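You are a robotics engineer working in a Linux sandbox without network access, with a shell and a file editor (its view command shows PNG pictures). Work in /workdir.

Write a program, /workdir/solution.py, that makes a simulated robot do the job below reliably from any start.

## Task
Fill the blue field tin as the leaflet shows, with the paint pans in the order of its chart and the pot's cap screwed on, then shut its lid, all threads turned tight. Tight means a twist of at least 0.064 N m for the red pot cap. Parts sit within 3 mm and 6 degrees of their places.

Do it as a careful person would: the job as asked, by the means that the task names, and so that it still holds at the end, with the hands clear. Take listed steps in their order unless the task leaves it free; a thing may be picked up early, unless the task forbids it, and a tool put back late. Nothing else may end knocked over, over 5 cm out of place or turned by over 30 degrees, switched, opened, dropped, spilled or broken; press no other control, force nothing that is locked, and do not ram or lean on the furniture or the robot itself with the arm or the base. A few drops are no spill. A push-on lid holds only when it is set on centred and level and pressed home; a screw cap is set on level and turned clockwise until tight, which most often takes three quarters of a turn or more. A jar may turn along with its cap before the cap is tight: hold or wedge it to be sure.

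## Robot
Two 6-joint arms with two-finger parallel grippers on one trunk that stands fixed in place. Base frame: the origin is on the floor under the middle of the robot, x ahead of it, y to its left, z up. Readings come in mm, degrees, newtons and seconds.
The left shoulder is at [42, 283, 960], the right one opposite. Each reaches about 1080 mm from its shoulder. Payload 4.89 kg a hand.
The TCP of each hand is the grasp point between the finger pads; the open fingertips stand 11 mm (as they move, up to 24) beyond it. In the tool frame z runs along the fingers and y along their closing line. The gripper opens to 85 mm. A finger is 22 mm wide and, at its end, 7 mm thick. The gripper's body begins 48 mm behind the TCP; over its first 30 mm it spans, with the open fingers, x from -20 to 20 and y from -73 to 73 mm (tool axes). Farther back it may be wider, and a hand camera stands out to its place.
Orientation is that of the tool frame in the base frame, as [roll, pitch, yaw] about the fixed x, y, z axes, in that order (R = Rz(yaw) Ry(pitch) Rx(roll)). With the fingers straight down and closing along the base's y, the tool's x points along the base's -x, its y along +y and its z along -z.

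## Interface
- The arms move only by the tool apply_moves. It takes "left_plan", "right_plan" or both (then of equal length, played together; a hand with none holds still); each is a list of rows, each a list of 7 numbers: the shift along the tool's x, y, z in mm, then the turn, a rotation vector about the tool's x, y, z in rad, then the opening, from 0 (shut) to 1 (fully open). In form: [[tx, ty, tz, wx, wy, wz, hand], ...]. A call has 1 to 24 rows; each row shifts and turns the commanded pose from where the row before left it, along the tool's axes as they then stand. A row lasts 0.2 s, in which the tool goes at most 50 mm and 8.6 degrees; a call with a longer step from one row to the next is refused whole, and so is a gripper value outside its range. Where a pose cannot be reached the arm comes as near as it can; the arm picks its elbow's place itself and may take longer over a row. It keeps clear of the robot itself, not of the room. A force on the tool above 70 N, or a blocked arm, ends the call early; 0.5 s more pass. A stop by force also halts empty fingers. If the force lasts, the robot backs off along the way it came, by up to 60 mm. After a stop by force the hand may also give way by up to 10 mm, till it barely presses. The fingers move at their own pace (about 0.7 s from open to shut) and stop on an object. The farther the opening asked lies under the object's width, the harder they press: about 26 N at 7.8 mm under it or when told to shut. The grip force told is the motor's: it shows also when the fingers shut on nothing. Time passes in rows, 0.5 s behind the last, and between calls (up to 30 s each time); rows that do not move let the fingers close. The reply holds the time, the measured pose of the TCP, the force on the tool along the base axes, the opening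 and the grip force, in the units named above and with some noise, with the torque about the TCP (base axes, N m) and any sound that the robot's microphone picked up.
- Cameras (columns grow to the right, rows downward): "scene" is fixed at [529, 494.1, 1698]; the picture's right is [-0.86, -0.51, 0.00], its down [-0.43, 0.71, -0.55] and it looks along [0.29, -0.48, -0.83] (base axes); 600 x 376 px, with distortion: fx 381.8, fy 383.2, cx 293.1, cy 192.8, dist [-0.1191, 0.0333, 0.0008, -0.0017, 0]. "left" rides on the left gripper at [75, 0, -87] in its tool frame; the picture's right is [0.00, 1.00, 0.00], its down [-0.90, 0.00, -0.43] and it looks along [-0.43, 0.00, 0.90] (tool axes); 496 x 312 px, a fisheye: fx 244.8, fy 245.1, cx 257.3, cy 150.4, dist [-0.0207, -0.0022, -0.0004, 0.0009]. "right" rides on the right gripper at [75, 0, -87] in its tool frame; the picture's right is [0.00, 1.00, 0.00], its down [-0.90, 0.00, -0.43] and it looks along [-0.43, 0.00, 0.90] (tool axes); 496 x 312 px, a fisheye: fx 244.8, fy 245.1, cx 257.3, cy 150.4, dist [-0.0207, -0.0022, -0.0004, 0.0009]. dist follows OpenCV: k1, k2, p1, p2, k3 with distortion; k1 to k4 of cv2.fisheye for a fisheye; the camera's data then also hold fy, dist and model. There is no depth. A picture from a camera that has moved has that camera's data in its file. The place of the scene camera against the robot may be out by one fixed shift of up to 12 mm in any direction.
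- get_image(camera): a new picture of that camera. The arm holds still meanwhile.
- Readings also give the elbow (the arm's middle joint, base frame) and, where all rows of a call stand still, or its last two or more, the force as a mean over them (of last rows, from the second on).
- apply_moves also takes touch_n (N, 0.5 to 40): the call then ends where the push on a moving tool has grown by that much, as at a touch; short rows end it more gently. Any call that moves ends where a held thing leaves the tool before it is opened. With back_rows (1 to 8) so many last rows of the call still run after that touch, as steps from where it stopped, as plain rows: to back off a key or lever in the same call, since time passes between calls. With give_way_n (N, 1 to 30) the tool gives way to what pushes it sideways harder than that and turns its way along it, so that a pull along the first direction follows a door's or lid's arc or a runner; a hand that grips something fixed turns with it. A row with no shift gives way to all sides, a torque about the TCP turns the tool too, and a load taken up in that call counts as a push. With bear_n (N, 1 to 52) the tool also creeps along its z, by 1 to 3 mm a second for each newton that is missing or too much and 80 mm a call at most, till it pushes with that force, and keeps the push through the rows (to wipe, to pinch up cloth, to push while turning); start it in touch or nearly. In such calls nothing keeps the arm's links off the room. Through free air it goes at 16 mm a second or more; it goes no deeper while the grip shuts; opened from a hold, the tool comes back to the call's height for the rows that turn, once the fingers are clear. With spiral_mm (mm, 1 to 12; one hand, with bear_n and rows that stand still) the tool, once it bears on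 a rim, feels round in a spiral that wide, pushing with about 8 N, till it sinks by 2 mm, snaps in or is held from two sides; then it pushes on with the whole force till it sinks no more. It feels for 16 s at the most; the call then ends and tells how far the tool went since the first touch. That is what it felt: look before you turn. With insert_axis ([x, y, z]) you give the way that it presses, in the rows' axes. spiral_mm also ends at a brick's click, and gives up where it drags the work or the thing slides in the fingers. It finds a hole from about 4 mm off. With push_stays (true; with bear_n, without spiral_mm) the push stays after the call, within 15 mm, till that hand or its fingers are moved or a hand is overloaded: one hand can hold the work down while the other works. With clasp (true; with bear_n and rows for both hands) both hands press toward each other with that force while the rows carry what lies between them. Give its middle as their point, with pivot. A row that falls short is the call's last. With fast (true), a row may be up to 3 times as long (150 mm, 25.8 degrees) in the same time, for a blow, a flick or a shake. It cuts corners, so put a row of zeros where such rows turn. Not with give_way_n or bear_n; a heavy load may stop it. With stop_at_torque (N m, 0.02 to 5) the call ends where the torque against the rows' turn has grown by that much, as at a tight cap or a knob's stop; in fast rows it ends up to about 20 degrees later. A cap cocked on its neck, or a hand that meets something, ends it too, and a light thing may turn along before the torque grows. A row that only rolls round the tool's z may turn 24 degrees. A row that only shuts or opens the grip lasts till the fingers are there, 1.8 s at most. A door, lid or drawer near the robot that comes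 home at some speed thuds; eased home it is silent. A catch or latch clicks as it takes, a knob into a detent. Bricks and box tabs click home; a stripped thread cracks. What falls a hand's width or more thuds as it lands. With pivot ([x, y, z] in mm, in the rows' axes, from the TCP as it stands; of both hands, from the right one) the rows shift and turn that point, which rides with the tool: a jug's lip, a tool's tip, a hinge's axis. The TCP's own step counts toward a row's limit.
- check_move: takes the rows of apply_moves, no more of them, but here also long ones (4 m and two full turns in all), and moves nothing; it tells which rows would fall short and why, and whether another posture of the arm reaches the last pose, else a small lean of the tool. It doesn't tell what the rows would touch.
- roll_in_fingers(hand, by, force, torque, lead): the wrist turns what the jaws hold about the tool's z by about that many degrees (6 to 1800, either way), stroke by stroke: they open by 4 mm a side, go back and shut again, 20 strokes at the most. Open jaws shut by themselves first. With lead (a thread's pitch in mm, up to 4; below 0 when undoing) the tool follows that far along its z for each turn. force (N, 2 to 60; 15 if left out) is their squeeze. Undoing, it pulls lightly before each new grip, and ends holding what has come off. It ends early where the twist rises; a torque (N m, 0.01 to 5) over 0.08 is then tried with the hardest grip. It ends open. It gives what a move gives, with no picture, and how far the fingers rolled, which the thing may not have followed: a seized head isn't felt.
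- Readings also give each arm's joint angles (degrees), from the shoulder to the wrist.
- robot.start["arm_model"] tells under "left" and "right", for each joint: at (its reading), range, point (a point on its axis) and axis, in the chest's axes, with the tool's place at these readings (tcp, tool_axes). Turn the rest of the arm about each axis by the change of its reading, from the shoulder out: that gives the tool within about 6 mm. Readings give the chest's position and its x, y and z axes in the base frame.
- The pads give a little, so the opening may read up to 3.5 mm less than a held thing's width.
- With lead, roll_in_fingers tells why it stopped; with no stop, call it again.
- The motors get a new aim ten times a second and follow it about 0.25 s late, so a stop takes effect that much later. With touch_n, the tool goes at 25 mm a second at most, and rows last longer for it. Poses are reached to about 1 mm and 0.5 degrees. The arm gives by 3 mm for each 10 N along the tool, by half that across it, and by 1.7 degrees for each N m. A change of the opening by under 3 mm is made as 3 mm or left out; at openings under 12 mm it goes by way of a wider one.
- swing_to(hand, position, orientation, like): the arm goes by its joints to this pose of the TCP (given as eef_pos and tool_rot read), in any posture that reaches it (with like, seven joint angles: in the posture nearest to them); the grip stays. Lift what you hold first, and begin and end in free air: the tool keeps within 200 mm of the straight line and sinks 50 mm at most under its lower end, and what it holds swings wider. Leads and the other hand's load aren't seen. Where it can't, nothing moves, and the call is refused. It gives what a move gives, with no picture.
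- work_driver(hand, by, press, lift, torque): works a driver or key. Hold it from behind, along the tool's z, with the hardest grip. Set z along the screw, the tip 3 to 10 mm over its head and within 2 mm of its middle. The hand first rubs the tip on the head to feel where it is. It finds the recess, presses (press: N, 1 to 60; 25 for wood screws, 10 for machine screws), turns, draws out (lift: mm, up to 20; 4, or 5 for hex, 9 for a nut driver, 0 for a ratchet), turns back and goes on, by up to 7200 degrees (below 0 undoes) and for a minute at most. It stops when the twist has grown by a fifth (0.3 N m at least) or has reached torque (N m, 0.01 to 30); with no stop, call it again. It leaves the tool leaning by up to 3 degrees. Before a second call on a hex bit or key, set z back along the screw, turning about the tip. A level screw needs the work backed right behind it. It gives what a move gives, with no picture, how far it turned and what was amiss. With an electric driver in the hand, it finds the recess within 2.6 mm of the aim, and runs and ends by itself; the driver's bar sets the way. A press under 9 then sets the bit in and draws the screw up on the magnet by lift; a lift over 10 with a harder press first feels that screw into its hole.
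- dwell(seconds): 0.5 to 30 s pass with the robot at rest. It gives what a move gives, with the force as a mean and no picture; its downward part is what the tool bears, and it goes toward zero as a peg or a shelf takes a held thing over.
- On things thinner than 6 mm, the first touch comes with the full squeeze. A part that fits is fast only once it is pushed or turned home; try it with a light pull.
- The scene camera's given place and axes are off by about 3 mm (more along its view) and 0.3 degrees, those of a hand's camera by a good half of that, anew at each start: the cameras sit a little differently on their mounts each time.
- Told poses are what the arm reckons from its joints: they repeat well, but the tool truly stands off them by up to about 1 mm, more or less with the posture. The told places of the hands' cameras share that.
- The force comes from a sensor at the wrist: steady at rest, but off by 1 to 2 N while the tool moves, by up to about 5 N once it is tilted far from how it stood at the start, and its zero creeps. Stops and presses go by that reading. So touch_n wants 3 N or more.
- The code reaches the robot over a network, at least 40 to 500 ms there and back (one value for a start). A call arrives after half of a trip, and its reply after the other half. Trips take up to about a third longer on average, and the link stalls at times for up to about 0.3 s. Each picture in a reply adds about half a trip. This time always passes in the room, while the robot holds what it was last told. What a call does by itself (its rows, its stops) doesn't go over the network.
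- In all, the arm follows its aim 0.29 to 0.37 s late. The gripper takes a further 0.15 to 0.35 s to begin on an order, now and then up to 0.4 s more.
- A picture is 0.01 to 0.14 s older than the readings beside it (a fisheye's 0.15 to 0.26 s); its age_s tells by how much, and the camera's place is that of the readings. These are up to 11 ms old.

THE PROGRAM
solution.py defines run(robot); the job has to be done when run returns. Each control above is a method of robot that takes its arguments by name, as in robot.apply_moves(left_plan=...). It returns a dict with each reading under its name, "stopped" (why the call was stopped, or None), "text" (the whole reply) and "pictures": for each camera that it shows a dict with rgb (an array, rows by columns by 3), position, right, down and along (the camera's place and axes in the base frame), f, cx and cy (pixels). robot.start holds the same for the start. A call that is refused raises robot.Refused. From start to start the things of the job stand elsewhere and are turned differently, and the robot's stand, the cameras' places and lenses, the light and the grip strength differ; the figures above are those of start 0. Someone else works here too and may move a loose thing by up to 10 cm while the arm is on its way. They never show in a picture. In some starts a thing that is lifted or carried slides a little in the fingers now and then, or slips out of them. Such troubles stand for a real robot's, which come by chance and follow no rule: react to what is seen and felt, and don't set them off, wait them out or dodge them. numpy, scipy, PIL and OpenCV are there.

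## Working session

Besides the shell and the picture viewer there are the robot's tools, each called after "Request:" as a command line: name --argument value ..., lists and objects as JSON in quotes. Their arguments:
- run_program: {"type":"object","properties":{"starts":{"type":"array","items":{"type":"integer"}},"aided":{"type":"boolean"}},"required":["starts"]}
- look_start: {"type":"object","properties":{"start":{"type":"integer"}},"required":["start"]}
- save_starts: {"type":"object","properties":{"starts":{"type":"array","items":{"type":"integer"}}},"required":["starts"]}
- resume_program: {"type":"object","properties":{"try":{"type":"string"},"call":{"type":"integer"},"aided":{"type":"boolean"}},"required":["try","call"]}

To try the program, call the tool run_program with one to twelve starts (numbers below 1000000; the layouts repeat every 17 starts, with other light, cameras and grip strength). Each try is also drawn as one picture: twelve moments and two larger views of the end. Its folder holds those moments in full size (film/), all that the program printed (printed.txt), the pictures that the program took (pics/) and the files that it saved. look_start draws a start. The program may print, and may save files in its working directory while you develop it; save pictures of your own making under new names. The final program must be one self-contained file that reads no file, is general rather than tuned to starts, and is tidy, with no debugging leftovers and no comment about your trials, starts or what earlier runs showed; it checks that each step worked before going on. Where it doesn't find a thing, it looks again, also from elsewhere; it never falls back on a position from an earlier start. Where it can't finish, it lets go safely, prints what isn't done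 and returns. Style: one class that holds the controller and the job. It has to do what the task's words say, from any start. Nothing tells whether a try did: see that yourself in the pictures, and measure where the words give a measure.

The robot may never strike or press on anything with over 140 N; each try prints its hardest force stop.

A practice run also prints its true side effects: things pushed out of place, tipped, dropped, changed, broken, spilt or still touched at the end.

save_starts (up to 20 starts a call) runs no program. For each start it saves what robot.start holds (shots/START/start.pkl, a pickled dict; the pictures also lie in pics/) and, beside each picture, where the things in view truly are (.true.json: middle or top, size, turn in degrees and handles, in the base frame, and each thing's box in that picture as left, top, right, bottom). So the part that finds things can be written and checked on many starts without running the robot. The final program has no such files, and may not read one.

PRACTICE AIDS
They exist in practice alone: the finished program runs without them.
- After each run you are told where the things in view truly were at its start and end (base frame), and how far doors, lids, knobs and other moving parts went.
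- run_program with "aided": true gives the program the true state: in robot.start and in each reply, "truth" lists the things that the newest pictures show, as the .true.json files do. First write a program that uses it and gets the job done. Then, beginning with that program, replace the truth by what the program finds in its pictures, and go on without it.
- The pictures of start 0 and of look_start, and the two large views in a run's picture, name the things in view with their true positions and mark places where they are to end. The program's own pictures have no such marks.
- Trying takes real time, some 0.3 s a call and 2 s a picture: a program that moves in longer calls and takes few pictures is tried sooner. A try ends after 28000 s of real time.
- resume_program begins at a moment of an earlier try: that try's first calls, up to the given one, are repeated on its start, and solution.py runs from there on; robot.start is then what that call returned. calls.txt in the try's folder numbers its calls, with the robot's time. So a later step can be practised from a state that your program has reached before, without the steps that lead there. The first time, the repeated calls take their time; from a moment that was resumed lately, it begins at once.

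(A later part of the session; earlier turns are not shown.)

```bash
cd /workdir && ls && wc -l src/*.py && cat build.sh && cat src/core.py
```

```text
build.sh
my
pics
runs
shots
solution.py
src
start0
  712 src/core.py
   38 src/dev.py
   17 src/dev0.py
  839 src/job.py
   90 src/job0.py
 1696 total
cd /workdir; cat src/core.py src/job.py src/dev.py $1 > solution.py; python -c "import ast;ast.parse(open('solution.py').read())"
import itertools
from types import SimpleNamespace

import cv2
import numpy as np
from scipy import ndimage
from scipy.optimize import linear_sum_assignment
from scipy.spatial.transform import Rotation

X, Y, Z = np.eye(3)


def turn(axis, degrees):
    return Rotation.from_rotvec(np.radians(degrees) * np.asarray(axis, float)).as_matrix()


def pose(position=(0, 0, 0), rotation=np.eye(3)):
    T = np.eye(4)
    T[:3, :3], T[:3, 3] = rotation, position
    return T


def inverse(T):
    return pose(-T[:3, 3] @ T[:3, :3], T[:3, :3].T)


def apply(T, points):
    return np.asarray(points, float) @ T[:3, :3].T + T[:3, 3]


def shifted(T, shift):
    return pose(T[:3, 3] + shift, T[:3, :3])


def unit(v):
    return v / (np.linalg.norm(v, axis=-1, keepdims=True) + 1e-12)


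def twist(d):
    """The pose made of a shift (mm) and a rotation vector (degrees)."""
    return pose(d[:3], turn(d[3:], 1))


def untwist(T):
    return np.r_[T[:3, 3], Rotation.from_matrix(T[:3, :3]).as_rotvec(degrees=True)]


def yaw_of(T):
    return np.degrees(np.arctan2(T[1, 0] - T[0, 1], T[0, 0] + T[1, 1]))


def tilt_of(T):
    return np.degrees(np.arccos(np.clip(T[2, 2], -1, 1)))


def rectangle(a, b, x=0, y=0):
    return np.array([[a, b], [-a, b], [-a, -b], [a, -b]], float) + [x, y]


def circle(r):
    t = np.radians(np.arange(0, 360, 10))
    return r * np.c_[np.cos(t), np.sin(t)]


def edge_rows(point, tangent, outward, face, other_face, colour):
    columns = [point, tangent, outward, face, other_face, colour]
    return np.hstack([np.broadcast_to(c, (len(point), np.shape(c)[-1])) for c in columns])


def loop(polygon, z, step, margin):
    points, tangents = [], []
    for a, b in zip(polygon, np.roll(polygon, -1, 0)):
        length = np.linalg.norm(b - a)
        n = max(1, int((length - 2 * margin) / step))
        for k in range(n):
            points.append([*((a + b) / 2 + unit(b - a) * step * (k - (n - 1) / 2)), z])
            tangents.append([*unit(b - a), 0])
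    return np.array(points), np.array(tangents), np.cross(tangents, Z)


def patch(polygon, z, colour, step=2.0, margin=1.0):
    return edge_rows(*loop(polygon, z, step, margin), Z, 0 * Z, colour)


def solid(polygon, z0, z1, colour, step=2.0, margin=1.0):
    rows = []
    for z, face in ((z0, -Z), (z1, Z)):
        point, tangent, out = loop(polygon, z, step, margin)
        rows.append(edge_rows(point, tangent, out + face, face, out, colour))
    sides = np.cross(unit(np.c_[np.roll(polygon, -1, 0) - polygon, np.zeros(len(polygon))]), Z)
    before = np.roll(sides, 1, 0)
    for z in np.arange(z0 + margin + step / 2, z1 - margin, step):
        rows.append(edge_rows(np.c_[polygon, np.full(len(polygon), z)], Z, sides + before, sides, before, colour))
    return np.vstack(rows)


def hollow(polygon, z0, z1, colour, step=2.0, margin=1.0):
    point, tangent, out = loop(polygon, z0, step, margin)
    return np.vstack([edge_rows(point, tangent, out, -out, 0 * Z, colour),
                      edge_rows(point + (z1 - z0) * Z, tangent, out, out, 0 * Z, colour)])


def placed(T, edges):
    moved = edges.copy()
    moved[:, :15] = (edges[:, :15].reshape(-1, 3) @ T[:3, :3].T).reshape(-1, 15)
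    moved[:, :3] += T[:3, 3]
    return moved


WHITE = np.array([0, 0, 0, 1.0])
BRIGHT = np.array([1, 1, 1, 0]) / 3
YELLOW = np.array([0.5, 0.5, -1, 0])
RED = np.array([1, -0.5, -0.5, 0])
BLUE = np.array([-1, 0, 1.0, 0])


def project(view, points):
    c = apply(inverse(view.camera), points)
    r = np.hypot(c[..., 0], c[..., 1]) + 1e-9
    t = np.arctan2(r, c[..., 2])
    bent = t * (1 + np.polyval([*view.dist[::-1], 0], t * t))
    return c[..., :2] * (bent / r)[..., None] * view.focal + view.centre


def sample(image, pixels):
    pixels = np.asarray(pixels, np.float32)
    return cv2.remap(image, pixels[..., 0], pixels[..., 1], cv2.INTER_LINEAR)


def hidden(points, eye, boxes, margin=1.0):
    """Tells for each point whether one of the boxes lies between it and the eye."""
    boxes = np.reshape(boxes, (-1, 15))
    axes, half = boxes[:, 3:12].reshape(-1, 3, 3), boxes[:, 12:] + margin
    start = np.einsum("bij,bj->bi", axes, eye - boxes[:, :3])
    way = ((points - eye) @ axes.reshape(-1, 3).T).reshape(*points.shape[:-1], len(boxes), 3) + 1e-9
    middle, span = -start / way, half / np.abs(way)
    return ((middle - span).max(-1) < np.minimum((middle + span).min(-1), 1)).any(-1)


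def in_sight(view, points, blocks=()):
    pixels = project(view, points)
    return (sample(view.mask, np.atleast_3d(pixels.T).T).reshape(points.shape[:-1]) > 0.99) & ~hidden(
        points, view.camera[:3, 3], blocks)


def match(view, edges, reach, blocks=()):
    """Looks across each visible edge point for the expected colour step, about `reach` pixels to each side."""
    point, tangent, outward, face, other = (edges[:, k:k + 3] for k in range(0, 15, 3))
    sight = view.camera[:3, 3] - point
    seen = (((face * sight).sum(1) > 0) != ((other * sight).sum(1) > 0)) & in_sight(view, point, blocks)
    if not seen.any():
        return np.zeros((0, 3)), np.zeros((0, 3)), np.zeros(0), np.zeros(0)
    point, sight = point[seen], sight[seen]
    normal = unit(np.cross(tangent[seen], sight))
    normal *= np.sign((normal * outward[seen]).sum(1))[:, None]
    pixel = np.linalg.norm(sight, axis=1) / view.focal[0]
    n = int(np.ceil(4 * reach)) + 2
    steps = np.arange(-n, n + 1) / 2
    ends = project(view, np.stack([point, point + normal * pixel[:, None]], 1))
    line = ends[:, :1] + steps[:, None] * (ends[:, 1:] - ends[:, :1])
    profile = (sample(view.image, line) * edges[seen, None, 15:]).sum(2)
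    fall = profile[:, :-2] - profile[:, 2:]
    inner = fall[:, 1:-1]
    peak = (inner > fall[:, :-2]) & (inner >= fall[:, 2:])
    rating = np.sqrt(np.maximum(inner, 0)) * peak * np.exp(-0.5 * (steps[2:-2] / reach) ** 2)
    k = rating.argmax(1)
    a, b, c = (fall[np.arange(len(k)), k + j] for j in range(3))
    offset = steps[2:-2][k] + 0.25 * np.clip((a - c) / np.minimum(a - 2 * b + c, -1e-6), -1, 1)
    trust = np.clip((b - 2.5) / 6, 0, 1) * (rating.max(1) > 0)
    return point, normal / pixel[:, None], offset, trust


def fit(edges, start, views, spread, reaches=(4, 3, 2, 1.5, 1, 1), blocks=(), axes=None):
    """Fits an edge model to pictures. `spread` tells how far each of the six coordinates may stray from `start`,
    along the given axes (the base's if none). The support is the share of the edges that is truly there."""
    frame = pose(start[:3, 3], np.eye(3) if axes is None else axes)
    T, local, stiff = frame, inverse(frame) @ start, 1 / np.square(spread)
    for reach in reaches:
        model = placed(T @ local, edges)
        point, normal, offset, trust = map(np.concatenate, zip(*(match(v, model, reach, blocks) for v in views)))
        if len(point) < 12:
            return SimpleNamespace(pose=start, support=0.0, evidence=-np.inf)
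        point, normal = (point - T[:3, 3]) @ frame[:3, :3], normal @ frame[:3, :3]
        J = np.c_[normal, np.radians(np.cross(point, normal))]
        away = inverse(frame) @ T
        d = robust_step(J, offset, trust, reach, stiff, untwist(away))
        T = frame @ pose(away[:3, 3] + d[:3], turn(d[3:], 1) @ away[:3, :3])
    good = trust * np.exp(-0.5 * ((offset - J @ d) / 0.8) ** 2)
    return SimpleNamespace(pose=T @ local, support=good.mean(), evidence=(good - 0.45).sum())


def box(x0, x1, y0, y1, z0, z1, T=np.eye(4)):
    low, high = np.array([x0, y0, z0], float), np.array([x1, y1, z1], float)
    return np.r_[apply(T, (low + high) / 2), T[:3, :3].T.ravel(), np.abs(high - low) / 2]


def moved_boxes(T, boxes):
    boxes = np.array(boxes, float).reshape(-1, 15)
    boxes[:, :12] = (boxes[:, :12].reshape(-1, 3) @ T[:3, :3].T).reshape(-1, 12)
    boxes[:, :3] += T[:3, 3]
    return boxes


def fingertip(width):
    return np.sqrt(57.15 ** 2 - ((width - 10) / 2) ** 2) - 32.7


def gripper_boxes(width):
    a, t = width / 2, fingertip(width)
    boxes = []
    for s in (1, -1):
        boxes += [box(-11, 11, s * a, s * (a + 7.3), t - 37.5, t),
                  box(-8, 8, s * (a + 7), s * (a + 13.5), t - 37.5, t - 6),
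                  box(-15, 15, s * a, s * (a + 24), t - 56, t - 33),
                  box(-15, 15, s * a, s * (a + 34), t - 60, t - 41)]
    return np.array(boxes + [box(-20, 20, -a - 40, a + 40, -60, t - 55), box(-20, 20, -73, 73, -85, -55),
                             box(-38, 38, -38, 38, -150, -70), box(-57, -30, -18, 18, -122, -82),
                             box(30, 99, -20, 20, -120, -78), box(-48, 48, -48, 48, -300, -140)])


def masked(view, boxes, mask, grow=2):
    mask = mask.copy()
    signs = np.array([s for s in itertools.product((-1, 0, 1), repeat=3)])
    for b in boxes:
        outline = project(view, b[:3] + (signs * b[12:]) @ b[3:12].reshape(3, 3))
        hull = cv2.convexHull(np.round(outline).astype(np.int32))
        cv2.fillConvexPoly(mask, hull, 0)
        cv2.polylines(mask, [hull], True, 0, 2 * grow + 1)
    return mask


def camera_pose(picture):
    axes = np.array([picture["right"], picture["down"], picture["along"]]).T
    return pose(picture["position"], Rotation.from_matrix(axes).as_matrix())


def make_view(picture, tool, width, error=np.eye(4)):
    rgb = np.asarray(picture["rgb"])
    told = camera_pose(picture)
    smooth = cv2.GaussianBlur(rgb.astype(np.float32), (0, 0), 0.6)
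    view = SimpleNamespace(
        rgb=rgb, image=np.dstack([smooth, smooth.min(2)]), told=told, camera=told, tool=tool,
        dist=np.array(picture["dist"]), focal=np.array([picture["f"], picture["fy"]]),
        centre=np.array([picture["cx"], picture["cy"]]))
    view.camera = tool @ error @ inverse(tool) @ told
    rows, columns = np.indices(rgb.shape[:2])
    view.frame = (np.hypot(columns - view.centre[0], rows - view.centre[1]) < view.focal[0]).astype(np.float32)
    view.frame[:3] = view.frame[-3:] = view.frame[:, :3] = view.frame[:, -3:] = 0
    view.mask = masked(view, moved_boxes(tool, gripper_boxes(width)[:8]), view.frame)
    return view


def gap(A, B):
    """A lower bound of the distance between two sets of boxes; below 0 where they overlap."""
    d = B[None, :, :3] - A[:, None, :3]
    Ra, Rb = A[:, 3:12].reshape(-1, 3, 3), B[:, 3:12].reshape(-1, 3, 3)
    C = np.abs(np.einsum("aik,bjk->abij", Ra, Rb))
    along_a = np.abs(np.einsum("aik,abk->abi", Ra, d)) - A[:, None, 12:] - np.einsum("abij,bj->abi", C, B[:, 12:])
    along_b = np.abs(np.einsum("bjk,abk->abj", Rb, d)) - B[None, :, 12:] - np.einsum("abij,ai->abj", C, A[:, 12:])
    return np.maximum(along_a.max(2), along_b.max(2)).min()


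DOWN = np.diag([-1.0, 1.0, -1.0])


def downward(position, yaw=0.0):
    return pose(position, turn(Z, yaw) @ DOWN)


def lean_and_yaw(T):
    z = T[:3, 2]
    lean = unit(np.cross(-Z, z)) * np.degrees(np.arccos(np.clip(-z[2], -1, 1)))
    return lean, yaw_of(turn(lean, -1) @ T[:3, :3] @ DOWN)


def between(A, B, step, degrees=8.0):
    (lean_a, yaw_a), (lean_b, yaw_b) = lean_and_yaw(A), lean_and_yaw(B)
    angle = np.linalg.norm(lean_b - lean_a) + abs(yaw_b - yaw_a)
    n = max(1, int(np.ceil(max(np.linalg.norm(B[:3, 3] - A[:3, 3]) / step, angle / degrees))))
    return [pose(A[:3, 3] + s * (B[:3, 3] - A[:3, 3]),
                 turn(lean_a + s * (lean_b - lean_a), 1) @ turn(Z, yaw_a + s * (yaw_b - yaw_a)) @ DOWN)
            for s in np.arange(1, n + 1) / n]


FLOOR, CELL_TOP, WALL_TOP = 4.0, 8.0, 13.5
HINGE = np.array([62.5, 0, 14.0])
LID_OPEN, LID_UP, LID_TOP, LID_JAWS = 118.0, 78.0, 35.5, 48.0


def lid_pose(degrees):
    return pose(HINGE, turn(Y, degrees))


SWATCHES = [(x, 12.25 + 22.6 * (2.5 - k), 19.75) for x in (-93.9, -39.6) for k in range(6)]


def tray_edges():
    outside = solid(rectangle(61.3, 116.2), 0.8, WALL_TOP, -WHITE, 5, 8)
    return np.vstack([hollow(rectangle(58.4, 113.5), FLOOR, WALL_TOP, WHITE, 5, 8), outside[outside[:, 0] < 60]])


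def chart_edges():
    chart = np.vstack([patch(rectangle(16.1, 9.5, x, y), z, -WHITE, 9, 1) for x, y, z in SWATCHES])
    chart[:, 9:12] *= -1
    return chart


def tin_edges(lid):
    return np.vstack([tray_edges(), placed(lid_pose(lid), chart_edges())])


TIN_EDGES = tin_edges(LID_OPEN)


def grid(T, xs, ys, z):
    x, y = np.meshgrid(xs, ys, indexing="ij")
    return apply(T, np.stack([x, y, np.full(x.shape, z)], -1))


def seen_at(view, points, blocks=()):
    """The picture's colours at a grid of points, and which of the points are in sight."""
    return sample(view.image, project(view, points)), in_sight(view, points, blocks)


def find_tin(view, height):
    eye = view.camera[:3, 3]
    xs, ys = eye[0] + np.arange(-100, 500, 2.0), eye[1] + np.arange(-450, 450, 2.0)
    image, valid = seen_at(view, grid(np.eye(4), xs, ys, height))
    white = ndimage.gaussian_filter(image[..., 3], 1) * valid
    best = SimpleNamespace(pose=None, support=0.0)
    for level in np.percentile(white[valid], 98) * np.array([0.5, 0.6, 0.7, 0.8, 0.9]):
        labels, count = ndimage.label(ndimage.binary_opening(white > level))
        for k in np.flatnonzero(np.bincount(labels.ravel())[1:] > 1500) + 1:
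            (i, j), (a, b), angle = cv2.minAreaRect(np.argwhere(labels == k).astype(np.float32))
            if a > b:
                a, b, angle = b, a, angle + 90
            scale = 113 / b
            if not (0.7 < scale < 1.4 and 45 < a * scale < 70):
                continue
            middle = eye + scale * (np.array([xs[0] + 2 * i, ys[0] + 2 * j, height]) - eye)
            start = pose(middle - FLOOR * Z, turn(Z, (angle + 90) % 180 - 90))
            found = fit(TIN_EDGES, start, [view], [20, 20, 30, 0.01, 0.01, 10], (5, 4, 3, 2, 1.5, 1, 1))
            best = max(best, found, key=lambda f: f.support)
    return best


def calibrate(views, tin, height_known):
    """Finds the tin's pose and how the hand camera truly sits, from several views by that camera."""
    x = np.zeros(10)
    stiff = 1 / np.square([9, 9, 0.01 if height_known else 9, 3, 2, 2, 3 if height_known else 0.01, 0.2, 0.2, 0.2])
    for reach in (5, 4, 3, 2, 1.5, 1, 1, None):
        T, error = shifted(tin, x[:3]) @ pose(rotation=turn(Z, x[3])), twist(x[4:])
        for view in views:
            view.camera = view.tool @ error @ inverse(view.tool) @ view.told
        if reach is None:
            return T, error, float(np.mean(trust * np.exp(-0.5 * (offset / 0.7) ** 2)))
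        found = []
        for view in views:
            point, normal, offset, trust = match(view, placed(T, TIN_EDGES), reach)
            in_tool = normal @ view.tool[:3, :3]
            found.append((np.c_[normal, np.radians(np.cross(point - T[:3, 3], normal)[:, 2]), -in_tool,
                                -np.radians(np.cross(apply(inverse(view.tool), point), in_tool))], offset, trust))
< truncated lines 379-438 >
...ge_top(), leeway=(1.3, 2.4)),
    "dish": make_kind((36, 36, 14), 0, (), 0.8, 12,
                      solid(circle(18.1), 0.8, 14, WHITE), patch(circle(15.3), 14, -WHITE)),
    "pot": make_kind((32, 32, 24), 4, (ON_SIDE,), 5.5, 15,
                     solid(rectangle(16.1, 16.1), 0.6, 15.6, BLUE, 2, 2), patch(circle(8.75), 24, -BRIGHT)),
    "cap": make_kind((28, 28, 12), 0, (ON_SIDE,), 2.0, 10, solid(circle(14), 0.3, 11.7, RED)),
    "brush": make_kind((170, 11, 11), 1, (), 2.5, 10, brush_edges()),
}
MAT_THICKNESS, LEAFLET_WIDTH = 8.0, 440.0


def boxes_of(things):
    return np.reshape([moved_boxes(t.pose, KINDS[t.kind].box) for t in things], (-1, 15))


def half_height(kind, rotation):
    half, up = KINDS[kind].size / 2, np.abs(rotation[2])
    return half @ up if KINDS[kind].turns else half[2] * up[2] + half[0] * np.hypot(*up[:2])


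def mat_colour(view, mat, blocks):
    """The mat's colour in a view, which serves as that view's grey card; None if too little of it shows."""
    xs, ys = (np.arange(6 - h, h - 6, 6.0) for h in mat.half)
    points = grid(mat.pose, xs, ys, 0)
    image, valid = seen_at(view, points, blocks)
    valid &= np.linalg.norm(points - view.camera[:3, 3], axis=2) < 1.5 * (view.camera[2, 3] - mat.pose[2, 3])
    return np.percentile(image[valid], 60, axis=0)[:3] if valid.sum() > 40 else None


def tint(ratio):
    return np.linalg.norm(ratio - ratio.mean(-1, keepdims=True), axis=-1)


def find_mat(views, tin, blocks):
    """The middle of the mat's top and its half sizes."""
    xs, ys = np.arange(-250, 350, 2.0), np.arange(-600, 600, 2.0)
    points = grid(tin, xs, ys, 0)
    votes = np.zeros(points.shape[:2])
    for view in views:
        image, valid = seen_at(view, points, blocks)
        ratio = cv2.blur(image[..., :3], (3, 3)) / view.mat
        like = (tint(ratio) < 0.09) & (np.abs(ratio.mean(2) - 1) < 0.33)
        votes += valid * (like - 0.5) / np.square(points - view.camera[:3, 3]).sum(2) ** 2
    labels, _ = ndimage.label(ndimage.binary_opening(votes > 0, np.ones((9, 9))))
    beside = np.unique(labels[np.abs(xs) < 50][:, np.abs(ys) < 200])
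    cells = 2 * np.argwhere(np.isin(labels, beside[beside > 0])) + [xs[0], ys[0]]
    boxes = []
    for angle in np.arange(-15, 15, 0.5):
        low, high = np.percentile(cells @ turn(Z, angle)[:2, :2], [1, 99], axis=0)
        boxes.append((np.prod(high - low), angle, (low + high) / 2, (high - low) / 2))
    _, angle, middle, half = min(boxes, key=lambda b: b[0])
    rough = tin @ pose(rotation=turn(Z, angle)) @ pose([*middle, 0])
    rim, limits = patch(rectangle(*(half + [3, 6])), 0, BRIGHT, 6, 10), []
    for way in (X, Y, -X, -Y):
        side = placed(rough, rim[rim[:, 6:9] @ way > 0.9])
        found = [match(view, side, 8, blocks) for view in views]
        point, normal, offset, trust = map(np.concatenate, zip(*found))
        places = (apply(inverse(rough), point) @ way + offset / (normal @ rough[:3, :3] @ way))[trust > 0.9]
        limits.append(np.median(places) if len(places) > 8 else np.abs(way[:2]) @ half)
    ahead, behind = np.reshape(limits, (2, 2))
    return area_at(rough, *(ahead - behind) / 2, *(ahead + behind) / 2)


def area_at(T, x, y, half_x, half_y):
    return SimpleNamespace(pose=T @ pose([x, y, 0]), half=np.array([half_x, half_y]))


def over_edge(area, points):
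    """How far points lie outside an area, such as the mat (below 0 inside)."""
    return (np.abs(apply(inverse(area.pose), points)[..., :2]) - area.half).max(-1)


def on_level(view, points, z):
    """Where the lines of sight through the points meet the height z."""
    eye = view.camera[:3, 3]
    return eye + (points - eye) * ((z - eye[2]) / (points[..., 2] - eye[2]))[..., None]


def stand_out(view, mat, points, blocks):
    """Maps of the places where something stands out from the mat or from the dark table."""
    image, valid = seen_at(view, points, blocks)
    ratio = image[..., :3] / view.mat
    light, outside = ratio.mean(2), over_edge(mat, on_level(view, points, mat.pose[2, 3]))
    coloured = (tint(ratio) > 0.13) & (ratio.max(2) > 0.55)
    bare = valid & (outside < -4) & ~coloured & (np.abs(light - 1.05) < 0.2)
    ground = (cv2.GaussianBlur(light * bare, (0, 0), 20) + 1e-3) / (cv2.GaussianBlur(1.0 * bare, (0, 0), 20) + 1e-3)
    ridge = cv2.morphologyEx(light, cv2.MORPH_TOPHAT, np.ones((7, 7)))
    painted = coloured | ((outside < -4) & (light < 0.5))
    bright = painted | (light > 1.1 * ground) | ((ridge > 0.1) & (light > 0.9))
    for found in (bright | ((outside > 4) & (light > 0.6)), bright, painted):
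        found = ndimage.binary_fill_holes(ndimage.binary_closing(found & valid, np.ones((3, 3))))
        yield ndimage.binary_opening(found, np.ones((5, 5)))


def spot_of(view, points):
    """The middle, direction and size of a level patch of points."""
    middle, (a, b), angle = cv2.minAreaRect(points[:, :2].astype(np.float32))
    return SimpleNamespace(view=view, point=np.array([*middle, points[0, 2]]), yaw=angle + 90 * (a < b),
                           length=max(a, b), width=min(a, b))


def spots(view, mat, area, blocks):
    """The patches in an area that may be parts."""
    points = grid(area.pose, *(np.arange(-h, h, 1.25) for h in area.half), 6)
    for found in stand_out(view, mat, points, blocks):
        labels, count = ndimage.label(found)
        for k in range(1, count + 1):
            yield spot_of(view, points[labels == k])


def guesses(kind, spot, mat):
    """Poses in which a part could be lying at a spot: flat, toppled, or slanting over the mat's edge."""
    local = apply(inverse(mat.pose), spot.point)[:2]
    axis = np.argmax(np.abs(local) - mat.half)
    outside, outward = over_edge(mat, spot.point), mat.pose[:3, axis] * np.sign(local[axis])
    levels = [0] if outside < 4 else [0, -MAT_THICKNESS] if outside < 10 else [-MAT_THICKNESS]
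    upright = [turn(Z, spot.yaw + a) for a in range(0, 360 // (KINDS[kind].turns or 8), 45)]
    toppled = [turn(Z, spot.yaw + a) @ R for R in KINDS[kind].attitudes for a in range(0, 360, 90)]
    lying = list(itertools.product(upright + toppled, levels))
    if -10 < outside < 28:
        lying += [(turn(np.cross(Z, outward), a) @ R, -MAT_THICKNESS) for R in upright for a in (18, 36)]
    for R, level in lying:
        yield pose(on_level(spot.view, spot.point, mat.pose[2, 3] + level + half_height(kind, R)), R)


def brush_guesses(spot, mat):
    for yaw, back, level in itertools.product((0, 180), (0, 22, 32), (11.5, 5.5, -2.5)):
        R = turn(Z, spot.yaw + yaw)
        yield pose(on_level(spot.view, spot.point, mat.pose[2, 3] + level) - back * R[:, 0], R)


def new_spot(before, after):
    """The patch in which the tin's contents differ most between two records from the same places, or None."""
    xs, ys = np.arange(-66, 67, 1.0), np.arange(-120, 121, 1.0)
    points, changes = grid(after.tin, xs, ys, 16), []
    for old, new in zip(before.views, after.views):
        (a, was_seen), (b, is_seen) = seen_at(old, grid(before.tin, xs, ys, 16)), seen_at(new, points)
        change, valid = (b - a)[..., :3] / np.median(a), was_seen & is_seen
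        change -= (a[..., :3] / np.median(a)) * (np.median((b / (a + 1))[valid, :3], axis=0) - 1)
        changes.append(np.where(valid, ndimage.median_filter(np.abs(change).max(2), 7), np.inf))
    change = np.nan_to_num(np.min(changes, axis=0), posinf=0)
    labels, count = ndimage.label(ndimage.binary_closing(change > max(0.1, 0.3 * change.max()), np.ones((9, 9))))
    weights = ndimage.sum(change, labels, np.arange(count + 1))[1:]
    return spot_of(after.views[0], points[labels == weights.argmax() + 1]) if count and weights.max() > 12 else None


def fallen_guesses(kind, spot):
    """Poses in which a part could be lying at a spot in the tin, where it may lean on anything."""
    if kind == "brush":
        return [pose(spot.point, turn(Z, spot.yaw + yaw)) @ pose([along, 0, up])
                for yaw in (0, 180) for along in range(-40, 41, 8) for up in (0, 6)]
    turns = [turn(Z, yaw) @ turn(axis, tilt) for yaw in range(0, 360, 30) for axis in (X, Y) for tilt in range(0, 181, 30)
             if axis is X or tilt % 180 and KINDS[kind].turns == 2]
    return [pose(spot.point + shift, R) for R in turns for shift in itertools.product((-6, 0, 6), repeat=3)]


def colour_at(view, points, normal, blocks=()):
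    """The colour of a small flat area relative to the mat's, and a weight for how well the view shows it."""
    sight = view.camera[:3, 3] - points.mean((0, 1))
    image, valid = seen_at(view, points, blocks)
    if view.mat is None or valid.mean() < 0.6:
        return np.zeros(3), 0.0
    weight = max(0, unit(sight) @ normal - 0.3) * (150 / np.linalg.norm(sight)) ** 2
    return np.median(image[valid][:, :3], axis=0) / view.mat, weight


def face_colour(T, z, facing, views, blocks=()):
    """The colour round the point z on the z axis of T, or None where no view shows it."""
    points = grid(T, np.linspace(-6, 6, 5), np.linspace(-4, 4, 5), z)
    colours, weights = zip(*(colour_at(view, points, facing * T[:3, 2], blocks) for view in views))
    return np.average(colours, axis=0, weights=weights) if sum(weights) > 0.03 else None


def paint_of(T, views, blocks):
    """The colour of a pan's paint; None where it is turned away from the light or not in view."""
    return face_colour(T, 6, 1, views, blocks) if tilt_of(T) < 48 else None


def colour_gap(paint, swatch):
    """How unlike a pan's paint is to a swatch of the chart; paint shines a little."""
    if paint is None:
        return 2.5
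    swatch = swatch + 0.09
    return np.hypot(np.linalg.norm(unit(paint) - unit(swatch)) / 0.07, np.log(paint.sum() / swatch.sum()) / 0.2)


def recognise(kind, starts, views, blocks, freedom=1):
    """The best fit of a kind of part from among several rough poses; `freedom` loosens their height and tilt."""
    edges = KINDS[kind].edges

    def rated(found):
        tilt = tilt_of(found.pose)
        if tilt > 60:
            found.evidence -= tilt / 18
            base = face_colour(found.pose, -6, -1, views, blocks) if kind == "pan" else None
            if base is not None and (tint(base) > 0.15 or base.mean() < (1.07 if tilt > 140 else 0.8)):
                found.evidence -= 40
        return found

    rough = [rated(fit(edges, T, views, [4, 4, freedom, 3 * freedom, 3 * freedom, 12], (4, 2.5, 1.5), blocks))
             for T in starts]
    rough.sort(key=lambda f: f.evidence)
    found = max((rated(fit(edges, f.pose, views, [3, 3, 2, 5, 5, 8], (2, 1.5, 1, 1), blocks)) for f in rough[-3:]),
                key=lambda f: f.evidence)
    found.kind, found.paint = kind, paint_of(found.pose, views, blocks)
    return found


def rests(kind, T, mat):
    """The ways in which a part at about this pose can be lying: each a pose, and whether that is flat."""
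    R, outside = T[:3, :3], over_edge(mat, T[:3, 3])
    up = np.argmax(np.abs(R[2]))
    up = R[:, up] * np.sign(R[2, up])
    slant = np.degrees(np.arccos(min(1, up[2])))
    level = turn(unit(np.cross(up, Z)), slant) @ R
    corners = np.array(list(itertools.product((-0.5, 0.5), repeat=3))) * KINDS[kind].size
    overlap = -over_edge(mat, apply(T, corners)).min()
    for rotation, ground, possible in ((level, 0, slant < 25 and outside < 5),
                                       (level, -MAT_THICKNESS, slant < 25 and outside > 5 and overlap < 8),
                                       (R, -MAT_THICKNESS, slant > 5 and outside > -3 and overlap > -2)):
        if possible:
            yield pose([*T[:2, 3], mat.pose[2, 3] + ground + half_height(kind, rotation)], rotation), rotation is level


def leaflet_boxes(views, mat, blocks):
    """Boxes for the leaflet, whose white foot shows on the slope behind the mat where the lid does not hide it."""
    slope = mat.pose @ pose([mat.half[0] + 16, 0, -MAT_THICKNESS], turn(Y, -52))
    ys = np.arange(-600, 600, 10.0)
    points = grid(slope, np.arange(4, 20, 3.0), ys, 0)
    white = np.zeros(len(ys), bool)
    for view in views:
        image, valid = seen_at(view, points, blocks)
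        white |= (valid & (image[..., 3] > view.mat.mean())).mean(0) > 0.7
    ys = ys[ndimage.binary_opening(white, np.ones(5))]
    if not len(ys):
        return []
    outer = ys[np.abs(ys).argmax()]
    return [box(-5, 320, outer + 20 * np.sign(outer), outer - LEAFLET_WIDTH * np.sign(outer), -60, 5, slope)]


def tin_boxes(lid):
    walls = [box(58.4 * s, 61.3 * s, -116.2, 116.2, 0, WALL_TOP) for s in (1, -1)]
    walls += [box(-61.3, 61.3, 113.5 * s, 116.2 * s, 0, WALL_TOP) for s in (1, -1)]
    cradles = [box(-9.5, 9.5, y - 2.5, y + 2.5, 0, 23.5) for y in (61.9, -38.3)]
    return np.array([box(-59, 59, -114, 114, 0, CELL_TOP), *walls, *cradles, *lid_boxes(lid_pose(lid))])


POT_PLACE = (29, -87.3)
THREAD = 4.0


def make_slots():
    """The places in the tin, in the leaflet's order."""
    def slot(name, kind, x, y, bottom=FLOOR, yaw=0):
        return SimpleNamespace(name=name, kind=kind, thing=None, swatch=None,
                               pose=pose([x, y, bottom + KINDS[kind].size[2] / 2], turn(Z, yaw)))

    pans = [slot(f"paint pan {k + 1}", "pan", 27.05 if k < 6 else -27.05, 12.15 + 22.62 * (2.5 - k % 6))
            for k in range(12)]
    return pans + [slot("sponge", "sponge", -30, 98.7), slot("dish", "dish", -29.6, -87.3),
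                   slot("pot", "pot", *POT_PLACE), slot("cap", "cap", *POT_PLACE, 24.5),
                   slot("brush", "brush", 0, 12, 14.8, 90)]


def grasps(kind, crosswise):
    """Ways to hold a part: a cost, the tool's pose in the part's frame and the width between the fingers."""
    k = KINDS[kind]
    axes = [1] if kind == "brush" else [0, 1] if crosswise and k.turns == 2 else [0]
    shifts = (0, 4, -4, 8, -8, 10, -10) if k.turns else (0,)
    for axis, flip, lean, shift, depth in itertools.product(
            axes, (0, 180) if kind == "brush" else (0,), range(-180, 180, 10), shifts, (0, -2, 2)):
        width = k.size[axis]
        tips = pose(-k.reach_down * Z, turn(Z, 90 - 90 * axis + flip) @ turn(Y, lean) @ DOWN)
        yield 0.3 * abs(shift) + abs(depth), tips @ pose([shift, 0, depth - fingertip(width)]), width


def lean_of(T):
    return np.degrees(np.arccos(np.clip(-T[2, 2], -1, 1)))


def backed_off(T, distance):
    return shifted(T, -distance * T[:3, 2])


def lid_hold(degrees, drawn, side):
    """The hand's pose in the tin's frame with the lid's edge between the jaws. With `drawn` at 1 the upper finger
    lies against the lid, at 0 the lower one; near the end the lid slides off the lower finger's tip."""
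    depth = np.interp(degrees, (1.5, 8, 22, 55, 65), (1, 9, 20, 20, 14))
    R = turn(Y, -np.interp(degrees, (10, 70), (55, 24))) @ turn(Z, 90 * side) @ DOWN
    edge = apply(lid_pose(degrees), [-124, 60 * side, 22.5 * drawn])
    return pose(edge - R @ [0, side * LID_JAWS * (0.5 - drawn), fingertip(LID_JAWS) - depth], R)
```

```bash
cd /workdir && sed -n 375,442p src/core.py
```

```text
def lid_boxes(T):
    return [box(-124, -1, -116.5, 116.5, 19.5, 22.5, T), box(-124, -1, 113, 116.5, 0, 22.5, T),
            box(-124, -1, -116.5, -113, 0, 22.5, T), box(-127, -120, -116.5, 116.5, -4, 22.5, T),
            box(-4.5, 1.5, -116.5, 116.5, -1.5, 22.5, T)]


def brush_edges():
    along_x = pose([0, 0, 5.5], turn(Y, 90))
    rows = []
    for z0, z1, colour in ((-20, 80, BLUE), (-76, -40, WHITE)):
        barrel = solid(circle(5.5), z0, z1, colour, 5, 0)
        rows.append(barrel[barrel[:, 5] > 0.5])
    for z, way, colour in ((85, 1, BLUE), (-20, -1, BLUE), (-40, 1, WHITE)):
        point, tangent, out = loop(circle(5.5), z, 2, 0)
        rows.append(edge_rows(point, tangent, way * Z, out, 0 * Z, colour))
    return placed(along_x, np.vstack(rows))


def sponge_top():
    """The rim of the sponge's top: against what lies behind it or, where a side shows, against that side's shade."""
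    point, tangent, out = loop(rectangle(16.1, 11.2), 6.8, 2, 2)
    steep = out - 0.15 * Z
    return np.vstack([edge_rows(point, tangent, out, -steep, 0 * Z, YELLOW),
                      edge_rows(point, tangent, out, steep, 0 * Z, BRIGHT)])


ON_SIDE, ON_END, UPSIDE_DOWN = turn(X, 90), turn(Y, 90), turn(X, 180)


def make_kind(size, turns, attitudes, reach_down, press, *edges, seated=None, leeway=(2.6, 5)):
    """A kind of part. Its frame lies in its middle, with x along its length. `turns` is how often it looks the same in
    one turn about z (0 if round), `attitudes` are the ways it can lie other than upright, `reach_down` is how far
    below its middle the fingertips go and `press` is the push that takes it into its place. There it is measured by
    the edges `seated` and may seem off by `leeway` (mm, degrees)."""
    half = np.array(size) / 2
    edges = placed(pose(-half[2] * Z), np.vstack(edges))
    return SimpleNamespace(size=2 * half, turns=turns, attitudes=attitudes, reach_down=reach_down, press=press,
                           edges=edges, seated=edges if seated is None else seated, leeway=leeway,
                           box=box(*np.c_[-half, half].ravel()),
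                           alike=[pose(rotation=turn(Z, a)) for a in range(0, 360, 360 // (turns or 24))])


PAINT_EDGES = patch(rectangle(13.75, 8.25), 12.5, -WHITE)
KINDS = {
    "pan": make_kind((30, 19, 13), 2, (ON_SIDE, ON_END, UPSIDE_DOWN), 0.3, 15,
                     PAINT_EDGES, solid(rectangle(15.1, 9.6), 0.8, 13, WHITE)),
    "sponge": make_kind((32, 22, 16), 2, (ON_SIDE, ON_END), 1.5, 3,
                        solid(rectangle(16.1, 11.1), 1.2, 14.8, YELLOW, 2, 2), seated=sponge_top(), leeway=(1.3, 2.4)),
    "dish": make_kind((36, 36, 14), 0, (), 0.8, 12,
                      solid(circle(18.1), 0.8, 14, WHITE), patch(circle(15.3), 14, -WHITE)),
    "pot": make_kind((32, 32, 24), 4, (ON_SIDE,), 5.5, 15,
                     solid(rectangle(16.1, 16.1), 0.6, 15.6, BLUE, 2, 2), patch(circle(8.75), 24, -BRIGHT)),
    "cap": make_kind((28, 28, 12), 0, (ON_SIDE,), 2.0, 10, solid(circle(14), 0.3, 11.7, RED)),
    "brush": make_kind((170, 11, 11), 1, (), 2.5, 10, brush_edges()),
}
MAT_THICKNESS, LEAFLET_WIDTH = 8.0, 440.0


def boxes_of(things):
    return np.reshape([moved_boxes(t.pose, KINDS[t.kind].box) for t in things], (-1, 15))


def half_height(kind, rotation):
    half, up = KINDS[kind].size / 2, np.abs(rotation[2])
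    return half @ up if KINDS[kind].turns else half[2] * up[2] + half[0] * np.hypot(*up[:2])


def mat_colour(view, mat, blocks):
```

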